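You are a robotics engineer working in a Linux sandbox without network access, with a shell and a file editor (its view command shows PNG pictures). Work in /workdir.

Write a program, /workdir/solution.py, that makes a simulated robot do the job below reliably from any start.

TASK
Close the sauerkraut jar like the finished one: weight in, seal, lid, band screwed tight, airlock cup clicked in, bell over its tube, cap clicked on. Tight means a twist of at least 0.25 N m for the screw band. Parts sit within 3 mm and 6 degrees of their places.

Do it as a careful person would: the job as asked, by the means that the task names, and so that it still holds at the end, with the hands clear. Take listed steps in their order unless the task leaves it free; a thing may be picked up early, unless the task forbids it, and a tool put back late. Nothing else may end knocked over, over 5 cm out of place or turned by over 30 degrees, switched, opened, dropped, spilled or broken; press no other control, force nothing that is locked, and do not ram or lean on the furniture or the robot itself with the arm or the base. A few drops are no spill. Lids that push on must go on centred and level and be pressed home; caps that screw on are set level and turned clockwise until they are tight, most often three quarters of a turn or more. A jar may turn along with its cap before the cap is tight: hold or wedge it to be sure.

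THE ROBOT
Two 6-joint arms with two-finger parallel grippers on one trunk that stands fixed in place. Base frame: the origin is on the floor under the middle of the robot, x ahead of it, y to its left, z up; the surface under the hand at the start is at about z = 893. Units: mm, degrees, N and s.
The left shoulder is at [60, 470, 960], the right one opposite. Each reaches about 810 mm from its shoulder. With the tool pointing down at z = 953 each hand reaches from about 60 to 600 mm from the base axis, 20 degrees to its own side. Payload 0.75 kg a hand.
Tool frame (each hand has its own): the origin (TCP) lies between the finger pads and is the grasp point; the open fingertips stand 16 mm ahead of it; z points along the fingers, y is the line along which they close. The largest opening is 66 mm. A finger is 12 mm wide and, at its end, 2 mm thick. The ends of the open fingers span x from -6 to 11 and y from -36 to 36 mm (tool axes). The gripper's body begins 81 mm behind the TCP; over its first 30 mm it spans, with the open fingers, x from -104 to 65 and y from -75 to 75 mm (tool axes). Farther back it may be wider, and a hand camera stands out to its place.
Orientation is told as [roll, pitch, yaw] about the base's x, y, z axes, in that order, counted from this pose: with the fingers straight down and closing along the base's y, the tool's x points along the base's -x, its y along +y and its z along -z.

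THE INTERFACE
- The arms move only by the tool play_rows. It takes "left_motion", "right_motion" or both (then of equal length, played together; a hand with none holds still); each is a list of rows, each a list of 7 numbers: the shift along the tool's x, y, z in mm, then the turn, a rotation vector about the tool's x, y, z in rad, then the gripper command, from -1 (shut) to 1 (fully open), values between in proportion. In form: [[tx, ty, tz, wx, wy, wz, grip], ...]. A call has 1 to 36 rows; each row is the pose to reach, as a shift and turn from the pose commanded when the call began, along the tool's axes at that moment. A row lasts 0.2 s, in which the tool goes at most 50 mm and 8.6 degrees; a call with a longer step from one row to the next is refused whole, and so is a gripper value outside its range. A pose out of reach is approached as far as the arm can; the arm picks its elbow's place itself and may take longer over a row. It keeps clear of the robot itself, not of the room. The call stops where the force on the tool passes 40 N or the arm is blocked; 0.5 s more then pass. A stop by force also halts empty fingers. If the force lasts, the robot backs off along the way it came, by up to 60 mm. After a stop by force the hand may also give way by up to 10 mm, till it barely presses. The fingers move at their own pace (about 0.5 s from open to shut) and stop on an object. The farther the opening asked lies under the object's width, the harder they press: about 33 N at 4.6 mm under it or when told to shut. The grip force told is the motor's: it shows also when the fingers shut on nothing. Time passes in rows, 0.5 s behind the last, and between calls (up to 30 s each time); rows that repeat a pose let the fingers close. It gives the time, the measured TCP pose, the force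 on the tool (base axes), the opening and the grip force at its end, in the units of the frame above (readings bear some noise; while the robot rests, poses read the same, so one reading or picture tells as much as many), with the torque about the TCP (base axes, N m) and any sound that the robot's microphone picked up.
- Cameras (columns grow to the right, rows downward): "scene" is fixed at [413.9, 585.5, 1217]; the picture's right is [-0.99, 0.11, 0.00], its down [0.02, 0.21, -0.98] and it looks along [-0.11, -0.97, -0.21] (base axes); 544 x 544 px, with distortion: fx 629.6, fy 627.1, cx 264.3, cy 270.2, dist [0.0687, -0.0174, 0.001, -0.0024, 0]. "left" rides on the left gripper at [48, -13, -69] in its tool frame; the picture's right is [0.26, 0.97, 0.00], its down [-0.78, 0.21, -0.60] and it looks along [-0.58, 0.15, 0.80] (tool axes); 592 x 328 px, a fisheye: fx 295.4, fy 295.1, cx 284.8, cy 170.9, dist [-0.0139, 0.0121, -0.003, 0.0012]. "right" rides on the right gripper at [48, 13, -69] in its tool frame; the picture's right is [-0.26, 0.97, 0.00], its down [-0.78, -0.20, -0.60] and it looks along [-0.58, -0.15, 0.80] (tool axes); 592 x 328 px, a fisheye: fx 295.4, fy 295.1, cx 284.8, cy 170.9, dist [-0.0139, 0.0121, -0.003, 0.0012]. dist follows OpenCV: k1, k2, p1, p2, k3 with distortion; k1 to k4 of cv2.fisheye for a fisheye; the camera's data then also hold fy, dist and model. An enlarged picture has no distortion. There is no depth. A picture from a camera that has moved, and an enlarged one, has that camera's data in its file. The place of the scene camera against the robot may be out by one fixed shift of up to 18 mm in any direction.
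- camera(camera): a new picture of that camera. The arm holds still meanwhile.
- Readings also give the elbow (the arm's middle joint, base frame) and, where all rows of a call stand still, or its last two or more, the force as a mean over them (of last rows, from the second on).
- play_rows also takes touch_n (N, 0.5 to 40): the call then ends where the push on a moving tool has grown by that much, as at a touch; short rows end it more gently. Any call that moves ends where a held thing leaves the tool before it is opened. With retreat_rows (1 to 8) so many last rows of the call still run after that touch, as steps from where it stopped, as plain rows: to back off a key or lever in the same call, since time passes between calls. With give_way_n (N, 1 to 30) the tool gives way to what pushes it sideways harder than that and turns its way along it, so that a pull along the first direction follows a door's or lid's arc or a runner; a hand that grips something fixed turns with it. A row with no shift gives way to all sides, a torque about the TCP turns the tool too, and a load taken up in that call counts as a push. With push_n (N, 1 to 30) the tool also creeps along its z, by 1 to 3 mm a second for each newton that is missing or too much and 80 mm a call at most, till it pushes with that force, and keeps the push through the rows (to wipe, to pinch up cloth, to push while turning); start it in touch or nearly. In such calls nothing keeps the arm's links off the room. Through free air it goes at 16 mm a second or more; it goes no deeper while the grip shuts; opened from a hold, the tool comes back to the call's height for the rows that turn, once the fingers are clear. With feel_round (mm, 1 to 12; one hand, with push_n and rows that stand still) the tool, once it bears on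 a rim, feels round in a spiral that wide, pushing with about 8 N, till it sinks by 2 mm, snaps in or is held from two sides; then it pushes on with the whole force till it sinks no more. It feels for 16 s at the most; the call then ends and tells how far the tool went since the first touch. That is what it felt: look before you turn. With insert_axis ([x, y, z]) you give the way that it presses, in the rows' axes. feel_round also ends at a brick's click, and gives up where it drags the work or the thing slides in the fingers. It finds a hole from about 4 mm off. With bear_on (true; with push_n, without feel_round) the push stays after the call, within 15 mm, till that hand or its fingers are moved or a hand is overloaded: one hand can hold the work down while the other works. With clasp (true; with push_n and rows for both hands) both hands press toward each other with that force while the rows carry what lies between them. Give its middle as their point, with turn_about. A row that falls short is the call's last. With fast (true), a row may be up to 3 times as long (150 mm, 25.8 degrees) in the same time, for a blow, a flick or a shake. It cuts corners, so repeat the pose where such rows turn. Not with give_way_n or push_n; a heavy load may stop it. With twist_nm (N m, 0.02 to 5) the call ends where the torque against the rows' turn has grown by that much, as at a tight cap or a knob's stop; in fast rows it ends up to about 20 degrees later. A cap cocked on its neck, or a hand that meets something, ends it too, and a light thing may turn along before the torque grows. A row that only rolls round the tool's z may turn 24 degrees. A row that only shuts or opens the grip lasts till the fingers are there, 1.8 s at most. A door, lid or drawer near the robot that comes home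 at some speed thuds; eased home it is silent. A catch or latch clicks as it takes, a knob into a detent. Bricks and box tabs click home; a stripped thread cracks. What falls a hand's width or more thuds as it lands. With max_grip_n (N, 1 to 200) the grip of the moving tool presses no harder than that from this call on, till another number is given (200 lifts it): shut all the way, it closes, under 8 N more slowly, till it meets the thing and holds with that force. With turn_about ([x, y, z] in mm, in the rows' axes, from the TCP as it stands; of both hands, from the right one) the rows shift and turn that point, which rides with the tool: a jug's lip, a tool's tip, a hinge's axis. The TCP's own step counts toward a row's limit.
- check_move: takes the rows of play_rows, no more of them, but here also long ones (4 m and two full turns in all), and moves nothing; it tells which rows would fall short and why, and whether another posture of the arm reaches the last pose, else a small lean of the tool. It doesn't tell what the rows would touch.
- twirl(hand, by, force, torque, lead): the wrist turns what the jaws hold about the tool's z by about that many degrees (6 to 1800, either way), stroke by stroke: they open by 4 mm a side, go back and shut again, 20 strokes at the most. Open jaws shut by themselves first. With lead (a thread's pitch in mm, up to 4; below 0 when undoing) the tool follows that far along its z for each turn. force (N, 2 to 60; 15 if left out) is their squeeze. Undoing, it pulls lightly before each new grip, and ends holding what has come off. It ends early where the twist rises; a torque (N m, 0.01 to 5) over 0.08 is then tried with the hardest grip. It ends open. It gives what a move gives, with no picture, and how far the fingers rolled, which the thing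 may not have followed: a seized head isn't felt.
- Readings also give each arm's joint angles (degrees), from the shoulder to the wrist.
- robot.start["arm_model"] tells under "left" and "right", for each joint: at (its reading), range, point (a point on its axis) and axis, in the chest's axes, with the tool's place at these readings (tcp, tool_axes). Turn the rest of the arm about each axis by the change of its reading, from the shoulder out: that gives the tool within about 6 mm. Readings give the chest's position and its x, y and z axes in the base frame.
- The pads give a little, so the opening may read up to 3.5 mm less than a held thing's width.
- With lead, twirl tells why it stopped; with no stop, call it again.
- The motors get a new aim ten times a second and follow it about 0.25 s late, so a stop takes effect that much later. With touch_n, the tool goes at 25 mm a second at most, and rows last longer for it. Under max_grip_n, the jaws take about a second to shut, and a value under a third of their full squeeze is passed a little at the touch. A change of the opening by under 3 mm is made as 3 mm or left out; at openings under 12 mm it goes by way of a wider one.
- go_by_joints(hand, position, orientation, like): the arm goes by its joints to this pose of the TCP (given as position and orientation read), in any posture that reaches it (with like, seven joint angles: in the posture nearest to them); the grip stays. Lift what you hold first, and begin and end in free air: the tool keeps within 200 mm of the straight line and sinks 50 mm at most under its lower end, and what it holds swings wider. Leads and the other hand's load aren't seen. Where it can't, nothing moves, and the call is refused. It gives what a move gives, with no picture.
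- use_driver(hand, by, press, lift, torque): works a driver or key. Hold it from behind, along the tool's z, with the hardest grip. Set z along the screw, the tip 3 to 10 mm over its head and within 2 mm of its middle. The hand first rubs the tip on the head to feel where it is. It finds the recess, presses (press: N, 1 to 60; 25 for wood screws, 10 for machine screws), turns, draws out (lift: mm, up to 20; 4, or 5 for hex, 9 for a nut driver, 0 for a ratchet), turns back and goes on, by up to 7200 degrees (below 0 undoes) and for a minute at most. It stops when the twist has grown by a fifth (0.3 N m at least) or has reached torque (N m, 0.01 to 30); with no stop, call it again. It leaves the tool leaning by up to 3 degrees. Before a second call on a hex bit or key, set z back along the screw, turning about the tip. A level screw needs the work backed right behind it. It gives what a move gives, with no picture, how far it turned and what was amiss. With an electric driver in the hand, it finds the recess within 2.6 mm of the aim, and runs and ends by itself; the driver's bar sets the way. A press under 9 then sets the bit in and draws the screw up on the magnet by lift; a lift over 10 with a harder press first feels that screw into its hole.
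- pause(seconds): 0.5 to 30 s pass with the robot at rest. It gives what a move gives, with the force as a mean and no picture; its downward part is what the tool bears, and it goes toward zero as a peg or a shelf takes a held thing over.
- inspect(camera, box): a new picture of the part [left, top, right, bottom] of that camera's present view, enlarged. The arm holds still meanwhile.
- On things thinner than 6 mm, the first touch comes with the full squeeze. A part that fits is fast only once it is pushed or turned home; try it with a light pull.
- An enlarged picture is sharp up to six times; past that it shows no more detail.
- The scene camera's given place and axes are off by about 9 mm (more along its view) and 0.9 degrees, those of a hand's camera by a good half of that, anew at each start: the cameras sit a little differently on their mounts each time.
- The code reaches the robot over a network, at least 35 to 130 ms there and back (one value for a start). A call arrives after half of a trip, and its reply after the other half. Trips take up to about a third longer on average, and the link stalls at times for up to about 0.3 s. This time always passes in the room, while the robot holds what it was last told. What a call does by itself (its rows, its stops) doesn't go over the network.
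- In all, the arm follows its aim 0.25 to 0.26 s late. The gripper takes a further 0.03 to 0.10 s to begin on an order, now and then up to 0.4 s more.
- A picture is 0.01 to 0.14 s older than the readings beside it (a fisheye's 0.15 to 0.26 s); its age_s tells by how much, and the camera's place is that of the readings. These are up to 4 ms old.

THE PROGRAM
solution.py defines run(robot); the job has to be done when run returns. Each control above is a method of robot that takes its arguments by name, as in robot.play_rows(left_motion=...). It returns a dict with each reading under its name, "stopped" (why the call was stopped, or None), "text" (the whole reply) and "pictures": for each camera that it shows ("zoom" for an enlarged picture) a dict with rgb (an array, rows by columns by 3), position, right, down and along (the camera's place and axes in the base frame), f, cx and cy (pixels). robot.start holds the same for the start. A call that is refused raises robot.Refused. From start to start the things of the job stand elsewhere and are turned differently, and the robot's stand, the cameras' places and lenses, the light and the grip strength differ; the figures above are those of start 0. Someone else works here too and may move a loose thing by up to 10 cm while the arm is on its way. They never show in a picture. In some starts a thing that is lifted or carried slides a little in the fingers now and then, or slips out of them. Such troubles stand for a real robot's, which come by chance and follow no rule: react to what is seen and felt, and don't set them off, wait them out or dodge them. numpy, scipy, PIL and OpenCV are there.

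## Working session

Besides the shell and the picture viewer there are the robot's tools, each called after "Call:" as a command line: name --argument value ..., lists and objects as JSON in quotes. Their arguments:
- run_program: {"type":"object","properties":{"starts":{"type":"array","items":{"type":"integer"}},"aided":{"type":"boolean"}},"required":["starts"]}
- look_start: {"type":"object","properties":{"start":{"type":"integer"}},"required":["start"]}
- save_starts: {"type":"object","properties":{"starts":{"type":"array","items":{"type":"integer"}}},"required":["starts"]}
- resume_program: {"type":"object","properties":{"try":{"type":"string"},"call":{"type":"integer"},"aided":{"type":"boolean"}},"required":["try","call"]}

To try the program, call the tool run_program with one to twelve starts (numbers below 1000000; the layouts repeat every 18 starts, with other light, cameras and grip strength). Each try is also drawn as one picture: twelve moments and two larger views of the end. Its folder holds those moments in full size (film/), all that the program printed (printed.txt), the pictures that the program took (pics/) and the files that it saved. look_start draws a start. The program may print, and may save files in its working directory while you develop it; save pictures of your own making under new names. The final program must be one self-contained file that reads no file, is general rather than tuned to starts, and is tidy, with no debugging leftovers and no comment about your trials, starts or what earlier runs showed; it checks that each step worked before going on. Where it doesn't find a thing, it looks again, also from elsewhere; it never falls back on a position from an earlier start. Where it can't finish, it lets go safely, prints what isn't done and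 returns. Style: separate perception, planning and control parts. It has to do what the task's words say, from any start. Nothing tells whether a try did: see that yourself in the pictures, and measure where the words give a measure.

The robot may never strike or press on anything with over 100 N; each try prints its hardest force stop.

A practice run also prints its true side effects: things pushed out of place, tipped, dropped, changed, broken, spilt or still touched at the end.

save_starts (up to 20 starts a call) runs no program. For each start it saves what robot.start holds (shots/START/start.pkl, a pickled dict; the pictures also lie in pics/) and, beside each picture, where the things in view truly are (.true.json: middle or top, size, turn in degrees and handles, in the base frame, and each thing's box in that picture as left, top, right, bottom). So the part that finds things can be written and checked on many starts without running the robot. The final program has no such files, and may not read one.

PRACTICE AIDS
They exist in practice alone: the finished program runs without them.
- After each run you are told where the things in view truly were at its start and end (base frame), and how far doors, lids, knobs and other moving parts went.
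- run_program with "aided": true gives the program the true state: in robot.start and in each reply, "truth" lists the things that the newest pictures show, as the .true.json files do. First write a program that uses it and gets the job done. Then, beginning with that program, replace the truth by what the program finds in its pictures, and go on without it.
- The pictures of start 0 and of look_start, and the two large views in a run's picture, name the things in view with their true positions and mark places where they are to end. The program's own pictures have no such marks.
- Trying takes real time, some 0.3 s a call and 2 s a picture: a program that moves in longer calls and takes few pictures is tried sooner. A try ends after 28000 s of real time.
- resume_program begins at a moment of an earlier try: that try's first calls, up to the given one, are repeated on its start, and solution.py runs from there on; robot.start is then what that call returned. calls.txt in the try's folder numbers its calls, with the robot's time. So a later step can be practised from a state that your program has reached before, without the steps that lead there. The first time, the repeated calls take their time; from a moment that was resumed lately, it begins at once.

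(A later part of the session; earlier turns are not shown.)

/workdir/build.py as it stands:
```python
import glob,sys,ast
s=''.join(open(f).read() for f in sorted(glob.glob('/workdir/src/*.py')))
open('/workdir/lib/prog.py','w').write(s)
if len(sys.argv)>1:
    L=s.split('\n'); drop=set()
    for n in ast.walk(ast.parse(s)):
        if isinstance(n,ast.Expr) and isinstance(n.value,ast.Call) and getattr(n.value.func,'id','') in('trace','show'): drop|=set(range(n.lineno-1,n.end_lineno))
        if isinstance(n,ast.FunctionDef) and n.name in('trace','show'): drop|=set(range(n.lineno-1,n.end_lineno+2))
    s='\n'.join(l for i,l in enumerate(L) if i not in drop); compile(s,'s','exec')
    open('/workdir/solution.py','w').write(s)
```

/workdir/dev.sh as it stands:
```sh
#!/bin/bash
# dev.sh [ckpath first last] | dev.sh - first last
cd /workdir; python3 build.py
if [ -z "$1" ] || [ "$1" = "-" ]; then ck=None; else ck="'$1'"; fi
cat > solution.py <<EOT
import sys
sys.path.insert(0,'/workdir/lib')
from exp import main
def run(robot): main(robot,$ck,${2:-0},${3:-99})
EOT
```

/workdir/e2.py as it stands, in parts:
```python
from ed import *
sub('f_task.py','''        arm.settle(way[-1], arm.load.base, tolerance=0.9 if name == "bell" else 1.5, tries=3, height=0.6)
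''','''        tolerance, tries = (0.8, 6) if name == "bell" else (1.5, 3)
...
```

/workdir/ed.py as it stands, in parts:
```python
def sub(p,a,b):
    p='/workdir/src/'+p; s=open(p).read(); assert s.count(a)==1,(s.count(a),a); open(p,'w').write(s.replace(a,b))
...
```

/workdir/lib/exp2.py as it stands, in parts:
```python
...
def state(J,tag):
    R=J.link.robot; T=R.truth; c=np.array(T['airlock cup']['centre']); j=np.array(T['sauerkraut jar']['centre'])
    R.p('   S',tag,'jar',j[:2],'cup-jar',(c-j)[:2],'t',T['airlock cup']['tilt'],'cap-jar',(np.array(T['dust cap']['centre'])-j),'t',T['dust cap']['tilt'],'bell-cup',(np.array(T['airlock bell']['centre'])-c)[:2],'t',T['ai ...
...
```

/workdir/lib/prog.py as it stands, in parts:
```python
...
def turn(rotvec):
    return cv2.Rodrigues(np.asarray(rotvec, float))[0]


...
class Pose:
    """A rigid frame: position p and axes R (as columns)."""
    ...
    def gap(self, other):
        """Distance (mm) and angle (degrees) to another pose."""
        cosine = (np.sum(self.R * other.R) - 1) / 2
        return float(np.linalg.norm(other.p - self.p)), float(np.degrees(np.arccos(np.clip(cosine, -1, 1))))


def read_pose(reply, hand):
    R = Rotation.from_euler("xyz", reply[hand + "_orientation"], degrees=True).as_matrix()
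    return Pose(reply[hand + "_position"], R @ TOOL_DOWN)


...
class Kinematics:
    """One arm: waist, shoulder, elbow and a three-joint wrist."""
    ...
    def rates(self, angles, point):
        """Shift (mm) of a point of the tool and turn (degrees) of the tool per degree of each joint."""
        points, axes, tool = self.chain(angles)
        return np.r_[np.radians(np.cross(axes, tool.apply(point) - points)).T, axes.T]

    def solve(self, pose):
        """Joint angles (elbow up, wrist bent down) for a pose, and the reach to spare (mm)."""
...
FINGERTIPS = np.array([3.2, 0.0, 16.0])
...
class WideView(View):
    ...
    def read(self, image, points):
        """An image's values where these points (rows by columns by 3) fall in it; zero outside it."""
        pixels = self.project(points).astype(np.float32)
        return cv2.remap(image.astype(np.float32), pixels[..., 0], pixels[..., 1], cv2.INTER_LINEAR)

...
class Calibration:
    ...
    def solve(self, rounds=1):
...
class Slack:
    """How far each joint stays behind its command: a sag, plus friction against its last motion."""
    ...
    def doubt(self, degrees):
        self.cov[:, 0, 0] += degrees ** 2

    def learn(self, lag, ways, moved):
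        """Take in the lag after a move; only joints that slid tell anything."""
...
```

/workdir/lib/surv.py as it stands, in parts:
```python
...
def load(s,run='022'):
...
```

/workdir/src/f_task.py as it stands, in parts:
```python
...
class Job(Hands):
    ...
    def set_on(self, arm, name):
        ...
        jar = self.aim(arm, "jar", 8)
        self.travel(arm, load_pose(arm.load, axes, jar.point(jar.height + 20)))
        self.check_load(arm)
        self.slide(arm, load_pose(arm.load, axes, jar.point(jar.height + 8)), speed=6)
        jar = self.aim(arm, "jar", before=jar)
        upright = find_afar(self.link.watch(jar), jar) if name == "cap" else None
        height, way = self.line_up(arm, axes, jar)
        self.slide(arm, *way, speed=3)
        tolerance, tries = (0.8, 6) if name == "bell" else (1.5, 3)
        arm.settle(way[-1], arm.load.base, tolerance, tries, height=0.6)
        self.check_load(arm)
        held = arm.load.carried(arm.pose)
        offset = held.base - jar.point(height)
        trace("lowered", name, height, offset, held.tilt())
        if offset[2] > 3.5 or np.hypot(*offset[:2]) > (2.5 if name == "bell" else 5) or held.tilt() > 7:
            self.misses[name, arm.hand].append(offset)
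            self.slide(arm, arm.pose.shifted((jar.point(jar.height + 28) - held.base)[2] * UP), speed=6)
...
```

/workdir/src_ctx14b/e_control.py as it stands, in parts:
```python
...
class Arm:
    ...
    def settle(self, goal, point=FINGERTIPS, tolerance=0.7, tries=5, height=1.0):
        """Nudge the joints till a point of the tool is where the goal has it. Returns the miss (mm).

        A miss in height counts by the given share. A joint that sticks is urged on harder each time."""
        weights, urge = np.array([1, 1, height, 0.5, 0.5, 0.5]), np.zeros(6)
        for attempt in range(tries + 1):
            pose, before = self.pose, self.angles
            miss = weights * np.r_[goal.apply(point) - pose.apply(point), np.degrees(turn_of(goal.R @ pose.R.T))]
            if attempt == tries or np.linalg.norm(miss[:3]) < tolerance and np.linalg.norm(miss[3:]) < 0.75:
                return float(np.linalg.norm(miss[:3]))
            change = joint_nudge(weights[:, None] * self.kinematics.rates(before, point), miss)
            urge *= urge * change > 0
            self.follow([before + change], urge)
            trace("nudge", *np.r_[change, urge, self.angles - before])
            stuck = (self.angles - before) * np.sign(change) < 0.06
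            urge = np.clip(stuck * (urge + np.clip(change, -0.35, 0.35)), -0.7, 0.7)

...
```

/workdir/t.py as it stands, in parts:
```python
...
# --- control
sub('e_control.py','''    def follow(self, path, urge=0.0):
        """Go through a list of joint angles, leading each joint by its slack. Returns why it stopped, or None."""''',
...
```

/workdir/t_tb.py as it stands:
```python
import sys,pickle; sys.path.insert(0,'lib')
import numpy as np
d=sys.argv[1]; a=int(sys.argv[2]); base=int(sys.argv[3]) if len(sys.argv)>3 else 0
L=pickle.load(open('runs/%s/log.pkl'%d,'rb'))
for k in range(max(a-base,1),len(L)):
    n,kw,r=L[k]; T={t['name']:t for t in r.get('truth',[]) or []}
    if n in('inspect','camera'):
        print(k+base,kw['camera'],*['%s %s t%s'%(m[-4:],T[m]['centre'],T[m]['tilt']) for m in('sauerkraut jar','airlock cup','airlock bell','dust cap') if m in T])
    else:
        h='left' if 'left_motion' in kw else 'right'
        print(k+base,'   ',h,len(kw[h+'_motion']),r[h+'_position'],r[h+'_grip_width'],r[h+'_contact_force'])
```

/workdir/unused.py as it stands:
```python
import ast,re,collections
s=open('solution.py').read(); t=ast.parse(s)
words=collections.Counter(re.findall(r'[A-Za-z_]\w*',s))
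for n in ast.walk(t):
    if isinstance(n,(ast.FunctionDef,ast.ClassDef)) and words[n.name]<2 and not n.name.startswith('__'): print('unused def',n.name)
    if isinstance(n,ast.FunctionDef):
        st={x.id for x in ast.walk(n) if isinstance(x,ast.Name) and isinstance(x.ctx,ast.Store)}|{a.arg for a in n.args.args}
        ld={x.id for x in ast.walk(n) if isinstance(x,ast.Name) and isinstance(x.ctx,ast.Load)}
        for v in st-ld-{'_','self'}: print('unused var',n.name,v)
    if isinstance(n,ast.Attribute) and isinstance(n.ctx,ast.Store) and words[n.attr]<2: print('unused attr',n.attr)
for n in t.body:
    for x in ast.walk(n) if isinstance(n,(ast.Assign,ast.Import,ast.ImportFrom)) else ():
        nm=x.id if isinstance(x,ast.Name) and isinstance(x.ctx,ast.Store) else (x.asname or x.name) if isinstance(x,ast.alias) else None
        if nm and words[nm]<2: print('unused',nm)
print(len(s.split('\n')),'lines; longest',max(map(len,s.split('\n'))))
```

```bash
cd /workdir; cat > t_lag.py <<'E'
import sys,pickle; sys.path.insert(0,'lib')
import numpy as np, prog
from prog import *
np.set_printoptions(suppress=True,linewidth=170,precision=2)
d,h,a,b=sys.argv[1],sys.argv[2],int(sys.argv[3]),int(sys.argv[4])
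L=pickle.load(open('runs/%s/log.pkl'%d,'rb')); K=Kinematics(L[0][2],h); cmd=read_pose(L[0][2],h); last=None
for k,(n,kw,r) in enumerate(L[:b+1]):
    if n!='play_rows' or h+'_motion' not in kw: continue
    P=[cmd@Pose(np.array(w[:3]),turn(np.array(w[3:6]))) for w in kw[h+'_motion']]; cmd=P[-1]
    q=K.solve(read_pose(r,h))[0]
    if r['stopped']: cmd=read_pose(r,h)
    if k>=a: print(k,len(P),'peak lag',K.solve(P[-2])[0]-q,'end lag',K.solve(P[-1])[0]-q,'moved',q-last,r[h+'_joint angles'])
    last=q
J=pickle.load(open('runs/%s/ck_%s.pkl'%(d,sys.argv[5]),'rb'))[0]
print([x for x in J.arms if x.hand==h][0].slack.state.T)
E
python3 t_lag.py 073_start128 left 398 418 7; python3 t_lag.py 069_start141 left 266 278 4
```

```text
398 19 peak lag [-0.49 -0.55  0.21  1.27 -0.24 -1.73] end lag [-0.42 -0.1   0.04  1.3  -0.14 -1.77] moved [-15.16 -13.46 -22.49  44.47   4.3  -83.1 ] [50.7, -3.9, 0.0, 86.7, -0.8, 53.0, 6.7]
400 5 peak lag [-0.26  0.56 -0.59  1.27  0.02 -1.88] end lag [-0.21  0.11 -0.41  1.24 -0.09 -1.84] moved [-5.63  5.65 -5.33  5.    0.52 -6.85] [45.1, 1.7, 0.0, 81.4, 4.1, 53.5, 0.0]
402 5 peak lag [-0.23 -0.84 -0.05  1.33 -0.06 -2.12] end lag [-0.28 -0.39 -0.24  1.31  0.05 -2.05] moved [ 0.22 -0.14  2.11 -0.12 -2.08  0.04] [45.3, 1.6, 0.0, 83.5, 4.0, 51.4, -0.1]
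404 5 peak lag [-0.57 -0.88  0.28  1.46 -0.07 -2.27] end lag [-0.5  -0.42  0.1   1.38  0.03 -2.2 ] moved [ 0.12 -0.29  1.01 -0.03 -1.04  0.11] [45.3, 1.3, 0.0, 84.5, 4.1, 50.5, -0.2]
405 4 peak lag [-0.29 -0.1  -0.17  1.49  0.11 -2.41] end lag [-0.29 -0.1  -0.17  1.54  0.01 -2.46] moved [ 0.02 -0.03 -0.   -0.8   0.51  0.79] [45.4, 1.3, 0.0, 84.5, 3.4, 50.9, 0.6]
406 4 peak lag [-0.26 -0.09 -0.2   1.08 -0.04 -2.05] end lag [-0.26 -0.09 -0.2   1.03 -0.04 -1.99] moved [-0.01 -0.04  0.03  0.66  0.03 -0.64] [45.4, 1.3, 0.0, 84.5, 4.0, 51.0, 0.1]
407 4 peak lag [-0.3  -0.18 -0.11  1.27 -0.12 -2.12] end lag [-0.3  -0.18 -0.11  1.32 -0.02 -2.12] moved [ 0.03  0.05 -0.07 -0.41 -0.16  0.05] [45.4, 1.3, 0.0, 84.5, 3.5, 50.8, 0.1]
409 11 peak lag [-0.66 -0.61 -0.03  1.9  -0.04 -2.77] end lag [-0.6  -0.16 -0.21  1.83  0.06 -2.7 ] moved [ 0.04 -0.45  4.77  0.24 -4.53 -0.06] [45.4, 0.8, 0.0, 89.2, 3.8, 46.3, 0.0]
410 4 peak lag [-0.45  0.63 -0.19  1.43  0.14 -2.14] end lag [-0.46  0.18 -0.2   1.51  0.24 -2.2 ] moved [ 0.18  0.05  0.   -0.4  -0.35  0.24] [45.6, 0.8, 0.0, 89.3, 3.4, 45.8, 0.3]
411 4 peak lag [-0.3  -0.02 -0.3   1.23  0.04 -1.94] end lag [-0.3  -0.02 -0.3   1.29 -0.06 -1.99] moved [ 0.02 -0.07  0.11 -0.33  0.46  0.21] [45.6, 0.8, 0.0, 89.3, 3.1, 46.4, 0.5]
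412 4 peak lag [-0.44  0.61 -0.12  1.09 -0.17 -1.94] end lag [-0.45  0.16 -0.12  1.16 -0.07 -2.  ] moved [ 0.17  0.03 -0.07  0.01 -0.28  0.16] [45.8, 0.8, 0.0, 89.3, 3.1, 46.0, 0.7]
413 4 peak lag [-0.44  0.74 -0.19  1.56 -0.3  -2.54] end lag [-0.45  0.2  -0.2   1.93 -0.29 -2.61] moved [ 0.17 -0.01  0.02 -1.26  0.3   1.01] [46.0, 0.8, 0.0, 89.3, 1.8, 46.3, 1.7]
414 4 peak lag [-0.46  0.75 -0.16  1.42 -0.29 -2.3 ] end lag [-0.47  0.13 -0.17  1.45 -0.18 -2.26] moved [ 0.19  0.06 -0.01  0.1  -0.15 -0.16] [46.2, 0.9, 0.0, 89.3, 1.9, 46.2, 1.5]
415 4 peak lag [-0.61 -0.04 -0.23  1.66 -0.18 -2.45] end lag [-0.56 -0.04 -0.23  1.6  -0.08 -2.4 ] moved [-0.35 -0.05  0.04  1.01 -0.13 -0.53] [45.9, 0.9, 0.0, 89.3, 2.8, 46.1, 1.0]
417 2 peak lag [-0.6  -0.02 -0.24  1.6  -0.08 -2.5 ] end lag [-0.6  -0.02 -0.24  1.6  -0.08 -2.5 ] moved [ 0.04 -0.02  0.    0.01  0.    0.1 ] [45.9, 0.8, 0.0, 89.3, 3.0, 46.1, 1.0]
418 11 peak lag [-0.72 -0.4   0.02  1.64  0.39 -2.83] end lag [-0.77  0.06 -0.16  1.69  0.29 -2.87] moved [ 0.34 -6.93 -0.06 -0.13  6.46  0.48] [46.2, -6.0, 0.0, 89.2, 2.9, 52.7, 1.5]
[[-0.29 -0.5   0.3   0.41 -0.46 -0.52]
 [ 0.08  0.65  0.26  0.08  0.15  0.07]]
267 36 peak lag [-1.37 -2.07  1.08  2.4   2.4  -2.44] end lag [-0.14 -0.05  0.16 -0.88 -0.14  0.83] moved [  42.16   71.47  -39.56 -111.02  -80.98  111.12] [63.4, 41.2, 0.0, 59.6, -112.2, 31.4, 118.0]
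268 8 peak lag [ 0.04  0.13  0.48 -0.06  0.48 -0.09] end lag [-0.08 -0.26  0.27  0.01  0.37 -0.15] moved [  2.27   9.9    2.94 -23.49   0.83  25.67] [65.7, 51.2, 0.0, 62.5, -135.5, 32.4, 143.5]
270 4 peak lag [-0.01 -0.52 -0.22 -0.2   0.11 -0.03] end lag [ 0.11 -0.52 -0.   -0.2  -0.02  0.04] moved [-0.89  0.12 -0.72  0.23  0.84 -0.64] [64.9, 51.2, 0.0, 61.8, -135.4, 33.2, 142.8]
271 4 peak lag [ 0.02 -0.32  0.05  0.2   0.28 -0.08] end lag [ 0.02 -0.32 -0.18  0.26  0.28 -0.13] moved [ 0.01 -0.08  0.73 -3.43 -0.19  2.51] [64.9, 51.2, 0.0, 62.5, -138.8, 33.0, 145.4]
272 9 peak lag [-0.06 -0.1   0.09 -0.4   0.26  0.44] end lag [ 0.02 -0.49  0.28 -0.47  0.38  0.49] moved [ -1.44  12.32 -26.72  24.31  -9.35 -26.21] [63.4, 63.4, 0.0, 35.9, -114.7, 23.6, 119.3]
273 4 peak lag [ 0.05 -0.74  0.6  -1.64  0.53  1.63] end lag [ 0.05 -0.74  0.6  -1.59  0.42  1.58] moved [ 0.    0.12 -0.29  0.37  0.27 -0.56] [63.4, 63.5, 0.0, 35.8, -114.5, 23.9, 119.0]
274 4 peak lag [ 0.09 -0.61  0.66 -1.96  0.43  2.  ] end lag [ 0.09 -0.61  0.66 -1.56  0.43  1.6 ] moved [-0.04 -0.02 -0.35  0.61 -0.05 -0.63] [63.4, 63.5, 0.0, 35.3, -113.6, 23.9, 118.1]
275 4 peak lag [ 0.03 -0.53  0.51 -0.81  0.44  0.68] end lag [ 0.03 -0.53  0.32 -0.06  0.44 -0.07] moved [ 0.02 -0.1   0.56 -2.3  -0.06  2.22] [63.4, 63.5, 0.0, 35.7, -115.8, 23.8, 120.2]
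276 4 peak lag [ 0.04 -0.78  1.31 -2.15  0.3   2.14] end lag [ 0.04 -0.78  1.31 -2.23  0.3   2.21] moved [ 0.02  0.15 -1.03  2.52  0.08 -2.28] [63.4, 63.5, 0.0, 34.9, -113.6, 23.8, 118.2]
277 4 peak lag [-0.02 -0.69  1.51 -2.72  0.31  2.62] end lag [-0.02 -0.69  1.33 -2.67  0.31  2.57] moved [ 0.07  0.06 -0.21  0.08  0.07 -0.31] [63.5, 63.6, 0.0, 34.7, -113.6, 23.9, 118.0]
278 2 peak lag [-0.09 -0.91  1.88 -3.24  0.35  3.49] end lag [-0.09 -0.91  1.88 -3.24  0.35  3.49] moved [ 0.07  0.22 -0.55  0.56 -0.03 -0.92] [63.6, 63.7, 0.0, 34.3, -113.2, 23.9, 117.2]
[[ 0.17 -0.15 -0.04 -0.05 -0.17  0.29]
 [ 0.17  0.56  0.3   0.09  0.16  0.09]]
```

```bash
cd /workdir; cat > t_nu.py <<'E'
import glob,numpy as np
np.set_printoptions(suppress=True,linewidth=170,precision=2)
pairs=[[] for _ in range(6)]; tot=np.zeros(6); unc=np.zeros(6); runs=[]
for f in glob.glob('runs/0[4-7]*/nudges.txt'):
    N=np.loadtxt(f,ndmin=2)
    if N.shape[1]!=19: continue
    k,c,m=N[:,0],N[:,1:7],N[:,13:19]
    tot+=(np.abs(c)<0.03).sum(0); unc+=((np.abs(c)<0.03)&(np.abs(m)>0.12)).sum(0)
    cuts=np.flatnonzero(np.diff(k)!=1); runs+=list(np.diff(np.r_[-1,cuts,len(k)-1]))
    for i in range(len(N)-1):
        if k[i+1]==k[i]+1:
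            for j in range(6):
                if abs(c[i,j])<0.03 and abs(m[i,j])>0.12:
                    pairs[j].append((m[i,j],c[i+1,j],m[i+1,j]))
print('uncommanded share',unc/tot,tot); print('nudges per settle',np.bincount(runs))
for j in range(6):
    P=np.array(pairs[j]); s=np.sign(P[:,0]); u=np.abs(P[:,1])<0.03
    e=(P[:,2]-P[:,1])*s
    print(j,len(P),'size',np.abs(P[:,0]).mean().round(2),'next uncommanded',u.sum(),'err mean/sd',e[u].mean().round(2),e[u].std().round(2),'| next commanded',(~u).sum(),e[~u].mean().round(2),e[~u].std().round(2))
E
python3 t_nu.py; grep -hE "\] lowered bell" runs/0[4-7]*/out.txt | awk '{gsub(/[\[\]]/," "); printf "%.1f ", sqrt($5*$5+$6*$6)}'; echo;  grep -hE "\] seat bell" runs/0[4-7]*/out.txt | sed 's/.*\] //' | awk '{printf "%s ", $1}'
```

```text
uncommanded share [0.04 0.07 0.23 0.23 0.47 0.2 ] [5466. 4648. 2594. 1710. 1560. 1705.]
nudges per settle [  0 462 389 196 113 657   1]
0 168 size 0.17 next uncommanded 158 err mean/sd 0.07 0.09 | next commanded 10 0.27 0.1
1 229 size 0.22 next uncommanded 221 err mean/sd 0.02 0.31 | next commanded 8 0.37 0.23
2 416 size 0.28 next uncommanded 197 err mean/sd 0.07 0.21 | next commanded 219 0.23 0.32
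3 269 size 0.24 next uncommanded 64 err mean/sd -0.01 0.13 | next commanded 205 0.11 0.22
4 543 size 0.31 next uncommanded 200 err mean/sd 0.11 0.24 | next commanded 343 0.13 0.4
5 221 size 0.26 next uncommanded 64 err mean/sd 0.05 0.21 | next commanded 157 0.09 0.26
0.7 0.9 0.3 0.2 0.8 0.3 0.7 0.2 0.2 0.5 0.1 0.4 0.3 0.7 0.8 0.5 0.8 0.4 0.6 0.3 0.8 0.5 0.5 0.4 0.4 1.4 3.2 2.9 1.5 3.0 2.1 0.7 0.8 0.5 0.5 0.2 0.1 0.2 0.6 0.6 0.7 0.5 0.4 1.0 0.4 0.5 2.2 0.9 
0.45 0.33 0.34 0.14 0.19 0.18 0.34 0.36 0.96 0.26 0.2 0.26 0.25 0.62 0.41 0.28 0.36 0.25 0.32 0.33 0.41 0.21 0.37 0.34 0.38 0.27 0.44 0.57 0.46 0.31 0.31 0.28 0.33 0.73 0.15 0.28 0.17 0.3 0.08 7.66 0.18 
```

```bash
cd /workdir; cat > t_sl.py <<'E'
import sys,pickle,glob,os; sys.path.insert(0,'lib')
import numpy as np, prog
from prog import *
np.set_printoptions(suppress=True,linewidth=170,precision=3)
if not os.path.exists('sl.pkl'):
    D=[]
    for d in sorted(glob.glob('runs/0[4-7]*')):
        try:
            if 'restore gap' in open(d+'/out.txt').read(): continue
            L=pickle.load(open(d+'/log.pkl','rb')); N=np.loadtxt(d+'/nudges.txt',ndmin=2)
        except Exception: continue
        nud={int(n[0]):n for n in N}
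        for h in('left','right'):
            K=Kinematics(L[0][2],h); cmd=read_pose(L[0][2],h); last=K.solve(cmd)[0]; S=[]
            for k,(n,kw,r) in enumerate(L):
                if n!='play_rows' or h+'_motion' not in kw: continue
                if r['stopped']: break
                P=[cmd@Pose(np.array(w[:3]),turn(np.array(w[3:6]))) for w in kw[h+'_motion']]; cmd=P[-1]
                q=K.solve(read_pose(r,h))[0]
                if len(P)>=4 and P[-2].gap(P[-3])[0]<1e-3 and 'twist_nm' not in kw:
                    A=np.array([K.solve(p)[0] for p in P[-6:]]); ways=np.sign(A[-2]-A[-1])*(np.abs(A[-2]-A[-1])>0.02)
                    S.append((k in nud,A[-2],A[-1],ways,last,q,K.rates(q,FINGERTIPS)[:3],len(P)))
                last=q
            D.append(S)
    pickle.dump(D,open('sl.pkl','wb'))
D=pickle.load(open('sl.pkl','rb')); print(len(D),sum(map(len,D)))
def run(rule,sd=0.11,only_nudge=False):
    E=[];X=[]
    for S in D:
        s=Slack()
        for nudge,a1,a2,ways,q0,q,J,n in S:
            p=q0.copy()
            for a in(a1,a2):
                e=a-p-s.state[:,0]; p+=np.sign(e)*np.maximum(np.abs(e)-s.state[:,1],0)
            if nudge: E.append(p-q); X.append(np.linalg.norm(J@(p-q)))
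            moved=q-q0; s.doubt(min(0.3,0.02+0.01*np.abs(moved).max()))
            if np.abs(a1-q).max()>3: continue
            s.learn(a1-q,ways,moved if n<8 else ways*np.abs(moved))
            if rule and (nudge or not only_nudge):
                for i in np.flatnonzero((np.abs(moved)>0.12)&((ways==0)|((rule==2)&(n<8)&(ways*moved<0)))):
                    rate=np.array([1.0,np.sign(moved[i])]); g=s.cov[i]@rate/(rate@s.cov[i]@rate+sd**2)
                    s.state[i]+=g*(a2[i]-q[i]-rate@s.state[i]); s.cov[i]-=np.outer(g,rate@s.cov[i])
                s.state[:,1]=np.clip(s.state[:,1],0.3*s.FRICTION,2*s.FRICTION)
    E=np.abs(E); print(rule,sd,only_nudge,'mean abs',E.mean(0),'tip mm: median %.2f mean %.2f p90 %.2f'%(np.median(X),np.mean(X),np.percentile(X,90)))
run(0)
for rule in(1,2):
    for sd in(0.11,0.2):
        for o in(False,True): run(rule,sd,o)
E
python3 t_sl.py
```

```text
100 8359
0 0.11 False mean abs [0.036 0.105 0.207 0.155 0.205 0.166] tip mm: median 1.35 mean 2.07 p90 3.95
1 0.11 False mean abs [0.035 0.105 0.202 0.154 0.2   0.164] tip mm: median 1.34 mean 2.00 p90 3.85
1 0.11 True mean abs [0.035 0.106 0.201 0.154 0.2   0.165] tip mm: median 1.34 mean 2.02 p90 3.89
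1 0.2 False mean abs [0.035 0.104 0.204 0.153 0.201 0.164] tip mm: median 1.33 mean 2.01 p90 3.82
1 0.2 True mean abs [0.036 0.105 0.204 0.154 0.201 0.165] tip mm: median 1.34 mean 2.02 p90 3.87
2 0.11 False mean abs [0.035 0.104 0.197 0.154 0.198 0.163] tip mm: median 1.33 mean 1.96 p90 3.73
2 0.11 True mean abs [0.035 0.106 0.197 0.154 0.198 0.164] tip mm: median 1.33 mean 1.99 p90 3.79
2 0.2 False mean abs [0.035 0.104 0.201 0.153 0.2   0.162] tip mm: median 1.33 mean 1.98 p90 3.74
2 0.2 True mean abs [0.036 0.105 0.201 0.154 0.2   0.164] tip mm: median 1.33 mean 2.00 p90 3.78
```

```bash
cd /workdir; cat > e3.py <<'E'
from ed import *
sub('f_task.py','(0.8, 6) if name == "bell"','(0.8, 12) if name == "bell"')
sub('e_control.py','''        A miss in height counts by the given share. A joint that sticks is urged on harder each time."""''',
'''        A miss in height counts by the given share. A joint that sticks is urged on harder each time,
        and after many tries a somewhat wider miss will do."""''')
sub('e_control.py','''            if attempt == tries or np.linalg.norm(miss[:3]) < tolerance and np.linalg.norm(miss[3:]) < 0.75:
''','''            excess = max(np.linalg.norm(miss[:3]) / tolerance, np.linalg.norm(miss[3:]) / 0.75)
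            if attempt == tries or excess < max(1, attempt / 6):
''')
E
python3 e3.py; grep CHECKPOINT runs/073_start128/out.txt; ./dev.sh 073_start128/ck_6.pkl 6 99; cat solution.py
```

```text
[93] CHECKPOINT 1 93
[132] CHECKPOINT 2 132
[206] CHECKPOINT 3 206
[242] CHECKPOINT 4 242
[316] CHECKPOINT 5 316
[378] CHECKPOINT 6 378
[420] CHECKPOINT 7 420
[518] CHECKPOINT 8 518
import sys
sys.path.insert(0,'/workdir/lib')
from exp import main
def run(robot): main(robot,'073_start128/ck_6.pkl',6,99)
```

Call:
resume_program --try "073_start128" --call 378 --aided true

```text
start 128: the program ran to its end; ended at 850 s after 141 calls; force stops 0; side effects: none; picture: runs/074_start128/film.png
truly, at the start (base frame, mm): sauerkraut jar middle [474.0, 123.0, 955.0], turned -103.0 degrees; pickle weight middle [414.0, 32.0, 906.0], turned 76.0 degrees; jar seal middle [445.0, -48.0, 898.0], turned -55.0 degrees; airlock lid middle [629.0, -13.0, 904.0], turned 102.0 degrees; airlock bell middle [347.0, 107.0, 908.0], turned 0.0 degrees; screw band middle [370.0, 182.0, 902.0], turned -134.0 degrees; airlock cup middle [578.0, 337.0, 910.0], turned -103.0 degrees; dust cap middle [499.0, 21.0, 899.0], turned -137.0 degrees; airlock stand middle [440.0, 242.0, 903.0], turned -135.0 degrees; finished kraut jar middle [601.0, 205.0, 992.0], turned -90.0 degrees
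truly, at the end (base frame, mm): sauerkraut jar middle [413.0, 99.0, 955.0], turned -111.0 degrees; pickle weight middle [413.0, 101.0, 996.0], turned 30.0 degrees; airlock lid middle [413.0, 99.0, 1026.0], turned 66.0 degrees; airlock bell middle [412.0, 98.0, 1061.0], turned -40.0 degrees; screw band middle [413.0, 99.0, 1016.0], turned -12.0 degrees; airlock cup middle [413.0, 99.0, 1055.0], turned 80.0 degrees; dust cap middle [413.0, 99.0, 1084.0], turned 155.0 degrees; airlock stand middle [440.0, 242.0, 903.0], turned -135.0 degrees
truly, parts that move: waffle iron dial turns from 0 (shut) to 90 (open) degrees: 0 at the start, 0 to 0 on the way, 0 at the end; waffle iron lid turns from 0 (shut) to 100 (open) degrees: -0 at the start, -0 to -0 on the way, -0 at the end; top baking drawer slides from 0 (shut) to 392 (open) mm: 0 at the start, 0 to 0 on the way, 0 at the end; vacuum pump knob slides from 0 (shut) to 26 (open) mm: -0 at the start, -0 to -0 on the way, -0 at the end; vacuum canister lid turns from 0 (shut) to 102 (open) degrees: -0 at the start, -0 to -0 on the way, -0 at the end; second baking drawer slides from 0 (shut) to 392 (open) mm: 0 at the start, 0 to 0 on the way, 0 at the end
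undone []
```

```bash
cd /workdir; grep -E "bell" runs/074_start128/out.txt | cut -c1-140; python3 build.py x; cp solution.py cand_075.py; python3 unused.py; python3 t_tb.py 074_start128 400 378 | grep bell | awk '{print $1,$2,$(NF-9),$(NF-8),$(NF-7),$(NF-6),$(NF-5)}' | uniq -f2 | head -20
```

```text
[380] grasp bell 12.3 left 42.0
[383] aim bell [-0.18 -0.54  0.89] tilt 0.54 sup 0.83 0.86 132 [0.4  0.07 0.24]
[385] aim bell [-0.29 -0.36  1.02] tilt 0.51 sup 0.86 0.87 175 [0.19 0.05 0.1 ]
[398] load bell [-0.08 -0.67  0.17] turned 0.58 sup 0.84 0.87 125 w 20.1
[402] load bell [-0.04  0.    0.06] turned 0.41 sup 0.98 0.96 125 w 20.1
[410] lined up bell [ 0.59  0.13 -0.25]
[411] load bell [ 0.01 -0.02  0.  ] turned 0.02 sup 0.98 0.96 125 w 20.1
[417] load bell [ 0.03 -0.01 -0.02] turned 0.16 sup 0.56 0.64 125 w 20.1
[417] lowered bell 174.8 [ 0.21 -0.6  -0.18] 0.14
[417] release bell [ 0.21 -0.6  -0.18]
[421] seat bell [-0.86 -1.   -0.74] 0.53 0.99 0.94 103
[421]   TRUE bell [-1. -1.] z [153. 184.] tilt 0 yaw -40.0
[519]   TRUE bell [-1. -1.] z [153. 184.] tilt 0 yaw -40.0
unused var depth clear
2549 lines; longest 139
400 left bell [366.0, 93.0, 1128.0] t1
402 left bell [416.0, 101.0, 1121.0] t0
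404 left bell [415.0, 99.0, 1112.0] t0
411 left bell [413.0, 99.0, 1106.0] t0
417 left bell [413.0, 98.0, 1084.0] t1
421 left bell [412.0, 98.0, 1061.0] t0
494 left bell [413.0, 98.0, 1061.0] t0
496 scene bell [412.0, 98.0, 1061.0] t0
```

Call:
run_program --starts '[148,149,150,151,152,153]'

```text
start 148: the program ran to its end; ended at 798 s after 482 calls; force stops 0; side effects: none; picture: runs/075_start148/film.png
truly, at the start (base frame, mm): sauerkraut jar middle [442.0, 103.0, 955.0], turned -153.0 degrees; pickle weight middle [331.0, 58.0, 906.0], turned -137.0 degrees; jar seal middle [337.0, 182.0, 898.0], turned 14.0 degrees; airlock lid middle [380.0, -105.0, 904.0], turned -93.0 degrees; airlock bell middle [375.0, -8.0, 908.0], turned -175.0 degrees; screw band middle [455.0, 211.0, 902.0], turned -173.0 degrees; airlock cup middle [555.0, 175.0, 910.0], turned 110.0 degrees; dust cap middle [490.0, 8.0, 899.0], turned 25.0 degrees; waffle iron lid middle [470.0, -248.0, 982.0], turned to -0.0 degrees (shut 0.0, open 100.0); airlock stand middle [532.0, 210.0, 903.0], turned -180.0 degrees; waffle iron middle [470.0, -265.0, 929.0], turned -180.0 degrees; finished kraut jar middle [620.0, 70.0, 992.0], turned -135.0 degrees; vacuum pump knob middle [700.0, -340.0, 1099.0], slid to -0.0 (shut 0.0, open 26.0); vacuum canister lid middle [700.0, -333.0, 1042.0], turned to -0.0 degrees (shut 0.0, open 102.0); waffle iron dial middle [528.0, -162.0, 929.0], turned to 0.0 degrees (shut 0.0, open 90.0)
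truly, at the end (base frame, mm): sauerkraut jar middle [399.0, 102.0, 955.0], turned -166.0 degrees; pickle weight middle [401.0, 102.0, 996.0], turned -150.0 degrees; jar seal middle [399.0, 102.0, 1016.0], turned -35.0 degrees; airlock lid middle [399.0, 102.0, 1026.0], turned -90.0 degrees; airlock bell middle [396.0, 102.0, 1061.0], turned 138.0 degrees; screw band middle [399.0, 102.0, 1016.0], turned -6.0 degrees; airlock cup middle [399.0, 102.0, 1055.0], turned 82.0 degrees; dust cap middle [399.0, 102.0, 1084.0], turned -22.0 degrees; waffle iron lid middle [470.0, -248.0, 982.0], turned to -0.0 degrees (shut 0.0, open 100.0); waffle iron middle [470.0, -265.0, 929.0], turned -180.0 degrees; airlock stand middle [532.0, 211.0, 903.0], turned -180.0 degrees
truly, parts that move: waffle iron lid turns from 0 (shut) to 100 (open) degrees: -0 at the start, -0 to -0 on the way, -0 at the end; vacuum pump knob slides from 0 (shut) to 26 (open) mm: -0 at the start, -0 to -0 on the way, -0 at the end; vacuum canister lid turns from 0 (shut) to 102 (open) degrees: -0 at the start, -0 to -0 on the way, -0 at the end; waffle iron dial turns from 0 (shut) to 90 (open) degrees: 0 at the start, 0 to 0 on the way, 0 at the end; top baking drawer slides from 0 (shut) to 392 (open) mm: 0 at the start, 0 to 0 on the way, 0 at the end; vacuum release button slides from 0 (shut) to 3 (open) mm: -0 at the start, -0 to -0 on the way, -0 at the end; coffee mill crank turns from 0 (shut) to 360 (open) degrees: -0 at the start, -0 to -0 on the way, -0 at the end
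The jar is closed.

start 149: the program ran to its end; ended at 899 s after 553 calls; force stops 0; side effects: none; picture: runs/075_start149/film.png
truly, at the start (base frame, mm): sauerkraut jar middle [460.0, 11.0, 955.0], turned -116.0 degrees; pickle weight middle [306.0, 134.0, 906.0], turned 66.0 degrees; jar seal middle [334.0, 40.0, 898.0], turned 30.0 degrees; airlock lid middle [360.0, -45.0, 904.0], turned 174.0 degrees; airlock bell middle [473.0, -174.0, 908.0], turned 69.0 degrees; screw band middle [439.0, 126.0, 902.0], turned -35.0 degrees; airlock cup middle [613.0, 98.0, 910.0], turned -17.0 degrees; dust cap middle [439.0, -88.0, 899.0], turned 178.0 degrees; airlock stand middle [532.0, 110.0, 903.0], turned -180.0 degrees; waffle iron lid middle [470.0, -348.0, 982.0], turned to -0.0 degrees (shut 0.0, open 100.0); waffle iron dial middle [528.0, -262.0, 929.0], turned to 0.0 degrees (shut 0.0, open 90.0); waffle iron middle [470.0, -365.0, 929.0], turned -180.0 degrees; finished kraut jar middle [620.0, -30.0, 992.0], turned -135.0 degrees; batter jug middle [634.0, -159.0, 943.0], turned 110.0 degrees
truly, at the end (base frame, mm): sauerkraut jar middle [360.0, 59.0, 955.0], turned -128.0 degrees; pickle weight middle [360.0, 61.0, 996.0], turned 36.0 degrees; jar seal middle [360.0, 59.0, 1016.0], turned 53.0 degrees; airlock lid middle [360.0, 60.0, 1026.0], turned -159.0 degrees; airlock bell middle [359.0, 59.0, 1061.0], turned 147.0 degrees; screw band middle [360.0, 59.0, 1016.0], turned 169.0 degrees; airlock cup middle [360.0, 60.0, 1055.0], turned 47.0 degrees; dust cap middle [360.0, 60.0, 1084.0], turned -124.0 degrees; waffle iron lid middle [470.0, -348.0, 982.0], turned to -0.0 degrees (shut 0.0, open 100.0);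 waffle iron middle [470.0, -365.0, 929.0], turned -180.0 degrees; waffle iron dial middle [528.0, -262.0, 929.0], turned to 0.0 degrees (shut 0.0, open 90.0)
truly, parts that move: waffle iron lid turns from 0 (shut) to 100 (open) degrees: -0 at the start, -0 to -0 on the way, -0 at the end; waffle iron dial turns from 0 (shut) to 90 (open) degrees: 0 at the start, 0 to 0 on the way, 0 at the end; top baking drawer slides from 0 (shut) to 392 (open) mm: 0 at the start, 0 to 0 on the way, 0 at the end; vacuum pump knob slides from 0 (shut) to 26 (open) mm: -0 at the start, -0 to -0 on the way, -0 at the end; vacuum canister lid turns from 0 (shut) to 102 (open) degrees: -0 at the start, -0 to -0 on the way, -0 at the end; vacuum release button slides from 0 (shut) to 3 (open) mm: -0 at the start, -0 to -0 on the way, -0 at the end; coffee mill crank turns from 0 (shut) to 360 (open) degrees: -0 at the start, -0 to -0 on the way, -0 at the end; second baking drawer slides from 0 (shut) to 392 (open) mm: 0 at the start, 0 to 0 on the way, 0 at the end
bell over the tube: the bell did not go straight down
bell over the tube: the bell did not go straight down
cap clicked on: the cap did not go straight down
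The jar is closed.

start 150: the program ran to its end; ended at 766 s after 467 calls; force stops 0; side effects: none; picture: runs/075_start150/film.png
truly, at the start (base frame, mm): sauerkraut jar middle [457.0, -93.0, 955.0], turned -146.0 degrees; pickle weight middle [366.0, -14.0, 906.0], turned -95.0 degrees; jar seal middle [487.0, -275.0, 898.0], turned -126.0 degrees; airlock lid middle [349.0, -204.0, 904.0], turned -128.0 degrees; airlock bell middle [384.0, -320.0, 908.0], turned 141.0 degrees; screw band middle [671.0, -5.0, 902.0], turned -95.0 degrees; airlock cup middle [439.0, 18.0, 910.0], turned -171.0 degrees; dust cap middle [503.0, -178.0, 899.0], turned -180.0 degrees; waffle iron lid middle [470.0, -448.0, 982.0], turned to -0.0 degrees (shut 0.0, open 100.0); waffle iron dial middle [528.0, -362.0, 929.0], turned to 0.0 degrees (shut 0.0, open 90.0); waffle iron middle [470.0, -465.0, 929.0], turned -180.0 degrees; finished kraut jar middle [620.0, -130.0, 992.0], turned -135.0 degrees; airlock stand middle [532.0, 10.0, 903.0], turned -180.0 degrees; batter jug middle [634.0, -259.0, 943.0], turned 110.0 degrees
truly, at the end (base frame, mm): sauerkraut jar middle [412.0, -108.0, 955.0], turned -144.0 degrees; pickle weight middle [411.0, -110.0, 996.0], turned -74.0 degrees; jar seal middle [412.0, -108.0, 1016.0], turned 3.0 degrees; airlock lid middle [413.0, -109.0, 1026.0], turned -94.0 degrees; airlock bell middle [413.0, -108.0, 1061.0], turned -123.0 degrees; screw band middle [412.0, -108.0, 1016.0], turned 76.0 degrees; airlock cup middle [413.0, -109.0, 1055.0], turned -175.0 degrees; dust cap middle [413.0, -109.0, 1084.0], turned 148.0 degrees; waffle iron lid middle [470.0, -448.0, 982.0], turned to -0.0 degrees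 (shut 0.0, open 100.0); waffle iron middle [470.0, -465.0, 929.0], turned -180.0 degrees; waffle iron dial middle [528.0, -362.0, 929.0], turned to 0.0 degrees (shut 0.0, open 90.0)
truly, parts that move: waffle iron lid turns from 0 (shut) to 100 (open) degrees: -0 at the start, -0 to -0 on the way, -0 at the end; waffle iron dial turns from 0 (shut) to 90 (open) degrees: 0 at the start, 0 to 0 on the way, 0 at the end; top baking drawer slides from 0 (shut) to 392 (open) mm: 0 at the start, 0 to 0 on the way, 0 at the end; vacuum pump knob slides from 0 (shut) to 26 (open) mm: -0 at the start, -0 to -0 on the way, -0 at the end; vacuum canister lid turns from 0 (shut) to 102 (open) degrees: -0 at the start, -0 to -0 on the way, -0 at the end; coffee mill crank turns from 0 (shut) to 360 (open) degrees: -0 at the start, -0 to -0 on the way, -0 at the end; vacuum release button slides from 0 (shut) to 3 (open) mm: -0 at the start, -0 to -0 on the way, -0 at the end; second baking drawer slides from 0 (shut) to 392 (open) mm: 0 at the start, 0 to 0 on the way, 0 at the end
The jar is closed.

start 151: the program ran to its end; ended at 781 s after 472 calls; force stops 0; side effects: none; picture: runs/075_start151/film.png
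truly, at the start (base frame, mm): sauerkraut jar middle [474.0, 109.0, 955.0], turned -125.0 degrees; pickle weight middle [647.0, 173.0, 906.0], turned 37.0 degrees; jar seal middle [366.0, 128.0, 898.0], turned 177.0 degrees; airlock lid middle [335.0, 11.0, 904.0], turned -176.0 degrees; airlock bell middle [319.0, 210.0, 908.0], turned 29.0 degrees; screw band middle [443.0, 210.0, 902.0], turned -95.0 degrees; airlock cup middle [535.0, 252.0, 910.0], turned -112.0 degrees; dust cap middle [426.0, 20.0, 899.0], turned -178.0 degrees; waffle iron lid middle [470.0, -248.0, 982.0], turned to -0.0 degrees (shut 0.0, open 100.0); waffle iron middle [470.0, -265.0, 929.0], turned -180.0 degrees; airlock stand middle [532.0, 210.0, 903.0], turned 180.0 degrees; vacuum pump knob middle [700.0, -340.0, 1099.0], slid to -0.0 (shut 0.0, open 26.0); finished kraut jar middle [620.0, 70.0, 992.0], turned -135.0 degrees; vacuum canister lid middle [700.0, -333.0, 1042.0], turned to -0.0 degrees (shut 0.0, open 102.0); waffle iron dial middle [528.0, -162.0, 929.0], turned to 0.0 degrees (shut 0.0, open 90.0)
truly, at the end (base frame, mm): sauerkraut jar middle [449.0, 128.0, 955.0], turned -125.0 degrees; pickle weight middle [449.0, 127.0, 996.0], turned 35.0 degrees; jar seal middle [449.0, 128.0, 1016.0], turned -178.0 degrees; airlock lid middle [450.0, 127.0, 1026.0], turned -153.0 degrees; airlock bell middle [448.0, 126.0, 1061.0], turned 33.0 degrees; screw band middle [449.0, 128.0, 1016.0], turned 89.0 degrees; airlock cup middle [450.0, 127.0, 1055.0], turned 99.0 degrees; dust cap middle [450.0, 127.0, 1084.0], turned 131.0 degrees; waffle iron lid middle [470.0, -248.0, 982.0], turned to -0.0 degrees (shut 0.0, open 100.0); waffle iron middle [470.0, -265.0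, 929.0], turned -180.0 degrees; airlock stand middle [532.0, 209.0, 903.0], turned 180.0 degrees
truly, parts that move: waffle iron lid turns from 0 (shut) to 100 (open) degrees: -0 at the start, -0 to -0 on the way, -0 at the end; vacuum pump knob slides from 0 (shut) to 26 (open) mm: -0 at the start, -0 to -0 on the way, -0 at the end; vacuum canister lid turns from 0 (shut) to 102 (open) degrees: -0 at the start, -0 to -0 on the way, -0 at the end; waffle iron dial turns from 0 (shut) to 90 (open) degrees: 0 at the start, 0 to 0 on the way, 0 at the end; top baking drawer slides from 0 (shut) to 392 (open) mm: 0 at the start, 0 to 0 on the way, 0 at the end; coffee mill crank turns from 0 (shut) to 360 (open) degrees: -0 at the start, -0 to -0 on the way, -0 at the end; vacuum release button slides from 0 (shut) to 3 (open) mm: -0 at the start, -0 to -0 on the way, -0 at the end; second baking drawer slides from 0 (shut) to 392 (open) mm: 0 at the start, 0 to 0 on the way, 0 at the end
The jar is closed.

start 152: the program ran to its end; ended at 807 s after 481 calls; force stops 0; side effects: none; picture: runs/075_start152/film.png
truly, at the start (base frame, mm): sauerkraut jar middle [462.0, 98.0, 955.0], turned -111.0 degrees; pickle weight middle [331.0, 27.0, 906.0], turned 158.0 degrees; jar seal middle [444.0, -102.0, 898.0], turned -26.0 degrees; airlock lid middle [331.0, 162.0, 904.0], turned -12.0 degrees; airlock bell middle [348.0, 222.0, 908.0], turned -174.0 degrees; screw band middle [438.0, 212.0, 902.0], turned -171.0 degrees; airlock cup middle [599.0, 170.0, 910.0], turned -178.0 degrees; dust cap middle [681.0, 175.0, 899.0], turned -132.0 degrees; waffle iron lid middle [470.0, -248.0, 982.0], turned to -0.0 degrees (shut 0.0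, open 100.0); waffle iron dial middle [528.0, -162.0, 929.0], turned to 0.0 degrees (shut 0.0, open 90.0); airlock stand middle [532.0, 210.0, 903.0], turned -180.0 degrees; waffle iron middle [470.0, -265.0, 929.0], turned -180.0 degrees; finished kraut jar middle [620.0, 70.0, 992.0], turned -135.0 degrees; batter jug middle [634.0, -59.0, 943.0], turned 110.0 degrees
truly, at the end (base frame, mm): sauerkraut jar middle [409.0, 103.0, 955.0], turned -115.0 degrees; pickle weight middle [408.0, 104.0, 996.0], turned 162.0 degrees; jar seal middle [409.0, 102.0, 1016.0], turned -22.0 degrees; airlock lid middle [409.0, 102.0, 1026.0], turned -2.0 degrees; airlock bell middle [408.0, 103.0, 1061.0], turned 180.0 degrees; screw band middle [409.0, 103.0, 1016.0], turned -18.0 degrees; airlock cup middle [409.0, 102.0, 1055.0], turned 106.0 degrees; dust cap middle [409.0, 102.0, 1084.0], turned -153.0 degrees; waffle iron lid middle [470.0, -248.0, 982.0], turned to -0.0 degrees (shut 0.0, open 100.0); waffle iron middle [470.0, -265.0, 929.0], turned -180.0 degrees; waffle iron dial middle [528.0, -162.0, 929.0], turned to 0.0 degrees (shut 0.0, open 90.0); airlock stand middle [532.0, 210.0, 903.0], turned -180.0 degrees
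truly, parts that move: waffle iron lid turns from 0 (shut) to 100 (open) degrees: -0 at the start, -0 to -0 on the way, -0 at the end; waffle iron dial turns from 0 (shut) to 90 (open) degrees: 0 at the start, 0 to 0 on the way, 0 at the end; top baking drawer slides from 0 (shut) to 392 (open) mm: 0 at the start, 0 to 0 on the way, 0 at the end; vacuum pump knob slides from 0 (shut) to 26 (open) mm: -0 at the start, -0 to -0 on the way, -0 at the end; vacuum canister lid turns from 0 (shut) to 102 (open) degrees: -0 at the start, -0 to -0 on the way, -0 at the end; vacuum release button slides from 0 (shut) to 3 (open) mm: -0 at the start, -0 to -0 on the way, -0 at the end; coffee mill crank turns from 0 (shut) to 360 (open) degrees: -0 at the start, -0 to -0 on the way, -0 at the end; second baking drawer slides from 0 (shut) to 392 (open) mm: 0 at the start, 0 to 0 on the way, 0 at the end
The jar is closed.

start 153: the program ran to its end; ended at 840 s after 514 calls; force stops 0; side effects: none; picture: runs/075_start153/film.png
truly, at the start (base frame, mm): sauerkraut jar middle [468.0, 99.0, 955.0], turned -130.0 degrees; pickle weight middle [340.0, 225.0, 906.0], turned 132.0 degrees; jar seal middle [413.0, -94.0, 898.0], turned -167.0 degrees; airlock lid middle [361.0, 27.0, 904.0], turned 37.0 degrees; airlock bell middle [327.0, -95.0, 908.0], turned 168.0 degrees; screw band middle [434.0, 218.0, 902.0], turned 137.0 degrees; airlock cup middle [652.0, 174.0, 910.0], turned -31.0 degrees; dust cap middle [458.0, 9.0, 899.0], turned -173.0 degrees; waffle iron lid middle [470.0, -248.0, 982.0], turned to -0.0 degrees (shut 0.0, open 100.0); waffle iron middle [470.0, -265.0, 929.0], turned -180.0 degrees; waffle iron dial middle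 [528.0, -162.0, 929.0], turned to 0.0 degrees (shut 0.0, open 90.0); airlock stand middle [532.0, 210.0, 903.0], turned -180.0 degrees; finished kraut jar middle [620.0, 70.0, 992.0], turned -135.0 degrees; batter jug middle [634.0, -59.0, 943.0], turned 110.0 degrees
truly, at the end (base frame, mm): sauerkraut jar middle [415.0, 101.0, 955.0], turned -137.0 degrees; pickle weight middle [415.0, 99.0, 996.0], turned 121.0 degrees; airlock lid middle [415.0, 101.0, 1026.0], turned -25.0 degrees; airlock bell middle [414.0, 101.0, 1061.0], turned -173.0 degrees; screw band middle [415.0, 101.0, 1016.0], turned 94.0 degrees; airlock cup middle [415.0, 101.0, 1055.0], turned 120.0 degrees; dust cap middle [415.0, 101.0, 1084.0], turned 164.0 degrees; waffle iron lid middle [470.0, -248.0, 982.0], turned to -0.0 degrees (shut 0.0, open 100.0); waffle iron middle [470.0, -265.0, 929.0], turned -180.0 degrees; airlock stand middle [532.0, 210.0, 903.0], turned -180.0 degrees
truly, parts that move: waffle iron lid turns from 0 (shut) to 100 (open) degrees: -0 at the start, -0 to -0 on the way, -0 at the end; waffle iron dial turns from 0 (shut) to 90 (open) degrees: 0 at the start, 0 to 0 on the way, 0 at the end; top baking drawer slides from 0 (shut) to 392 (open) mm: 0 at the start, 0 to 0 on the way, 0 at the end; vacuum pump knob slides from 0 (shut) to 26 (open) mm: -0 at the start, -0 to -0 on the way, -0 at the end; vacuum canister lid turns from 0 (shut) to 102 (open) degrees: -0 at the start, -0 to -0 on the way, -0 at the end; vacuum release button slides from 0 (shut) to 3 (open) mm: -0 at the start, -0 to -0 on the way, -0 at the end; coffee mill crank turns from 0 (shut) to 360 (open) degrees: -0 at the start, -0 to -0 on the way, -0 at the end
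The jar is closed.
```

```bash
cd /workdir; cp cand_075.py good_075.py; ./dev.sh; cat solution.py
```

```text
import sys
sys.path.insert(0,'/workdir/lib')
from exp import main
def run(robot): main(robot,None,0,99)
```

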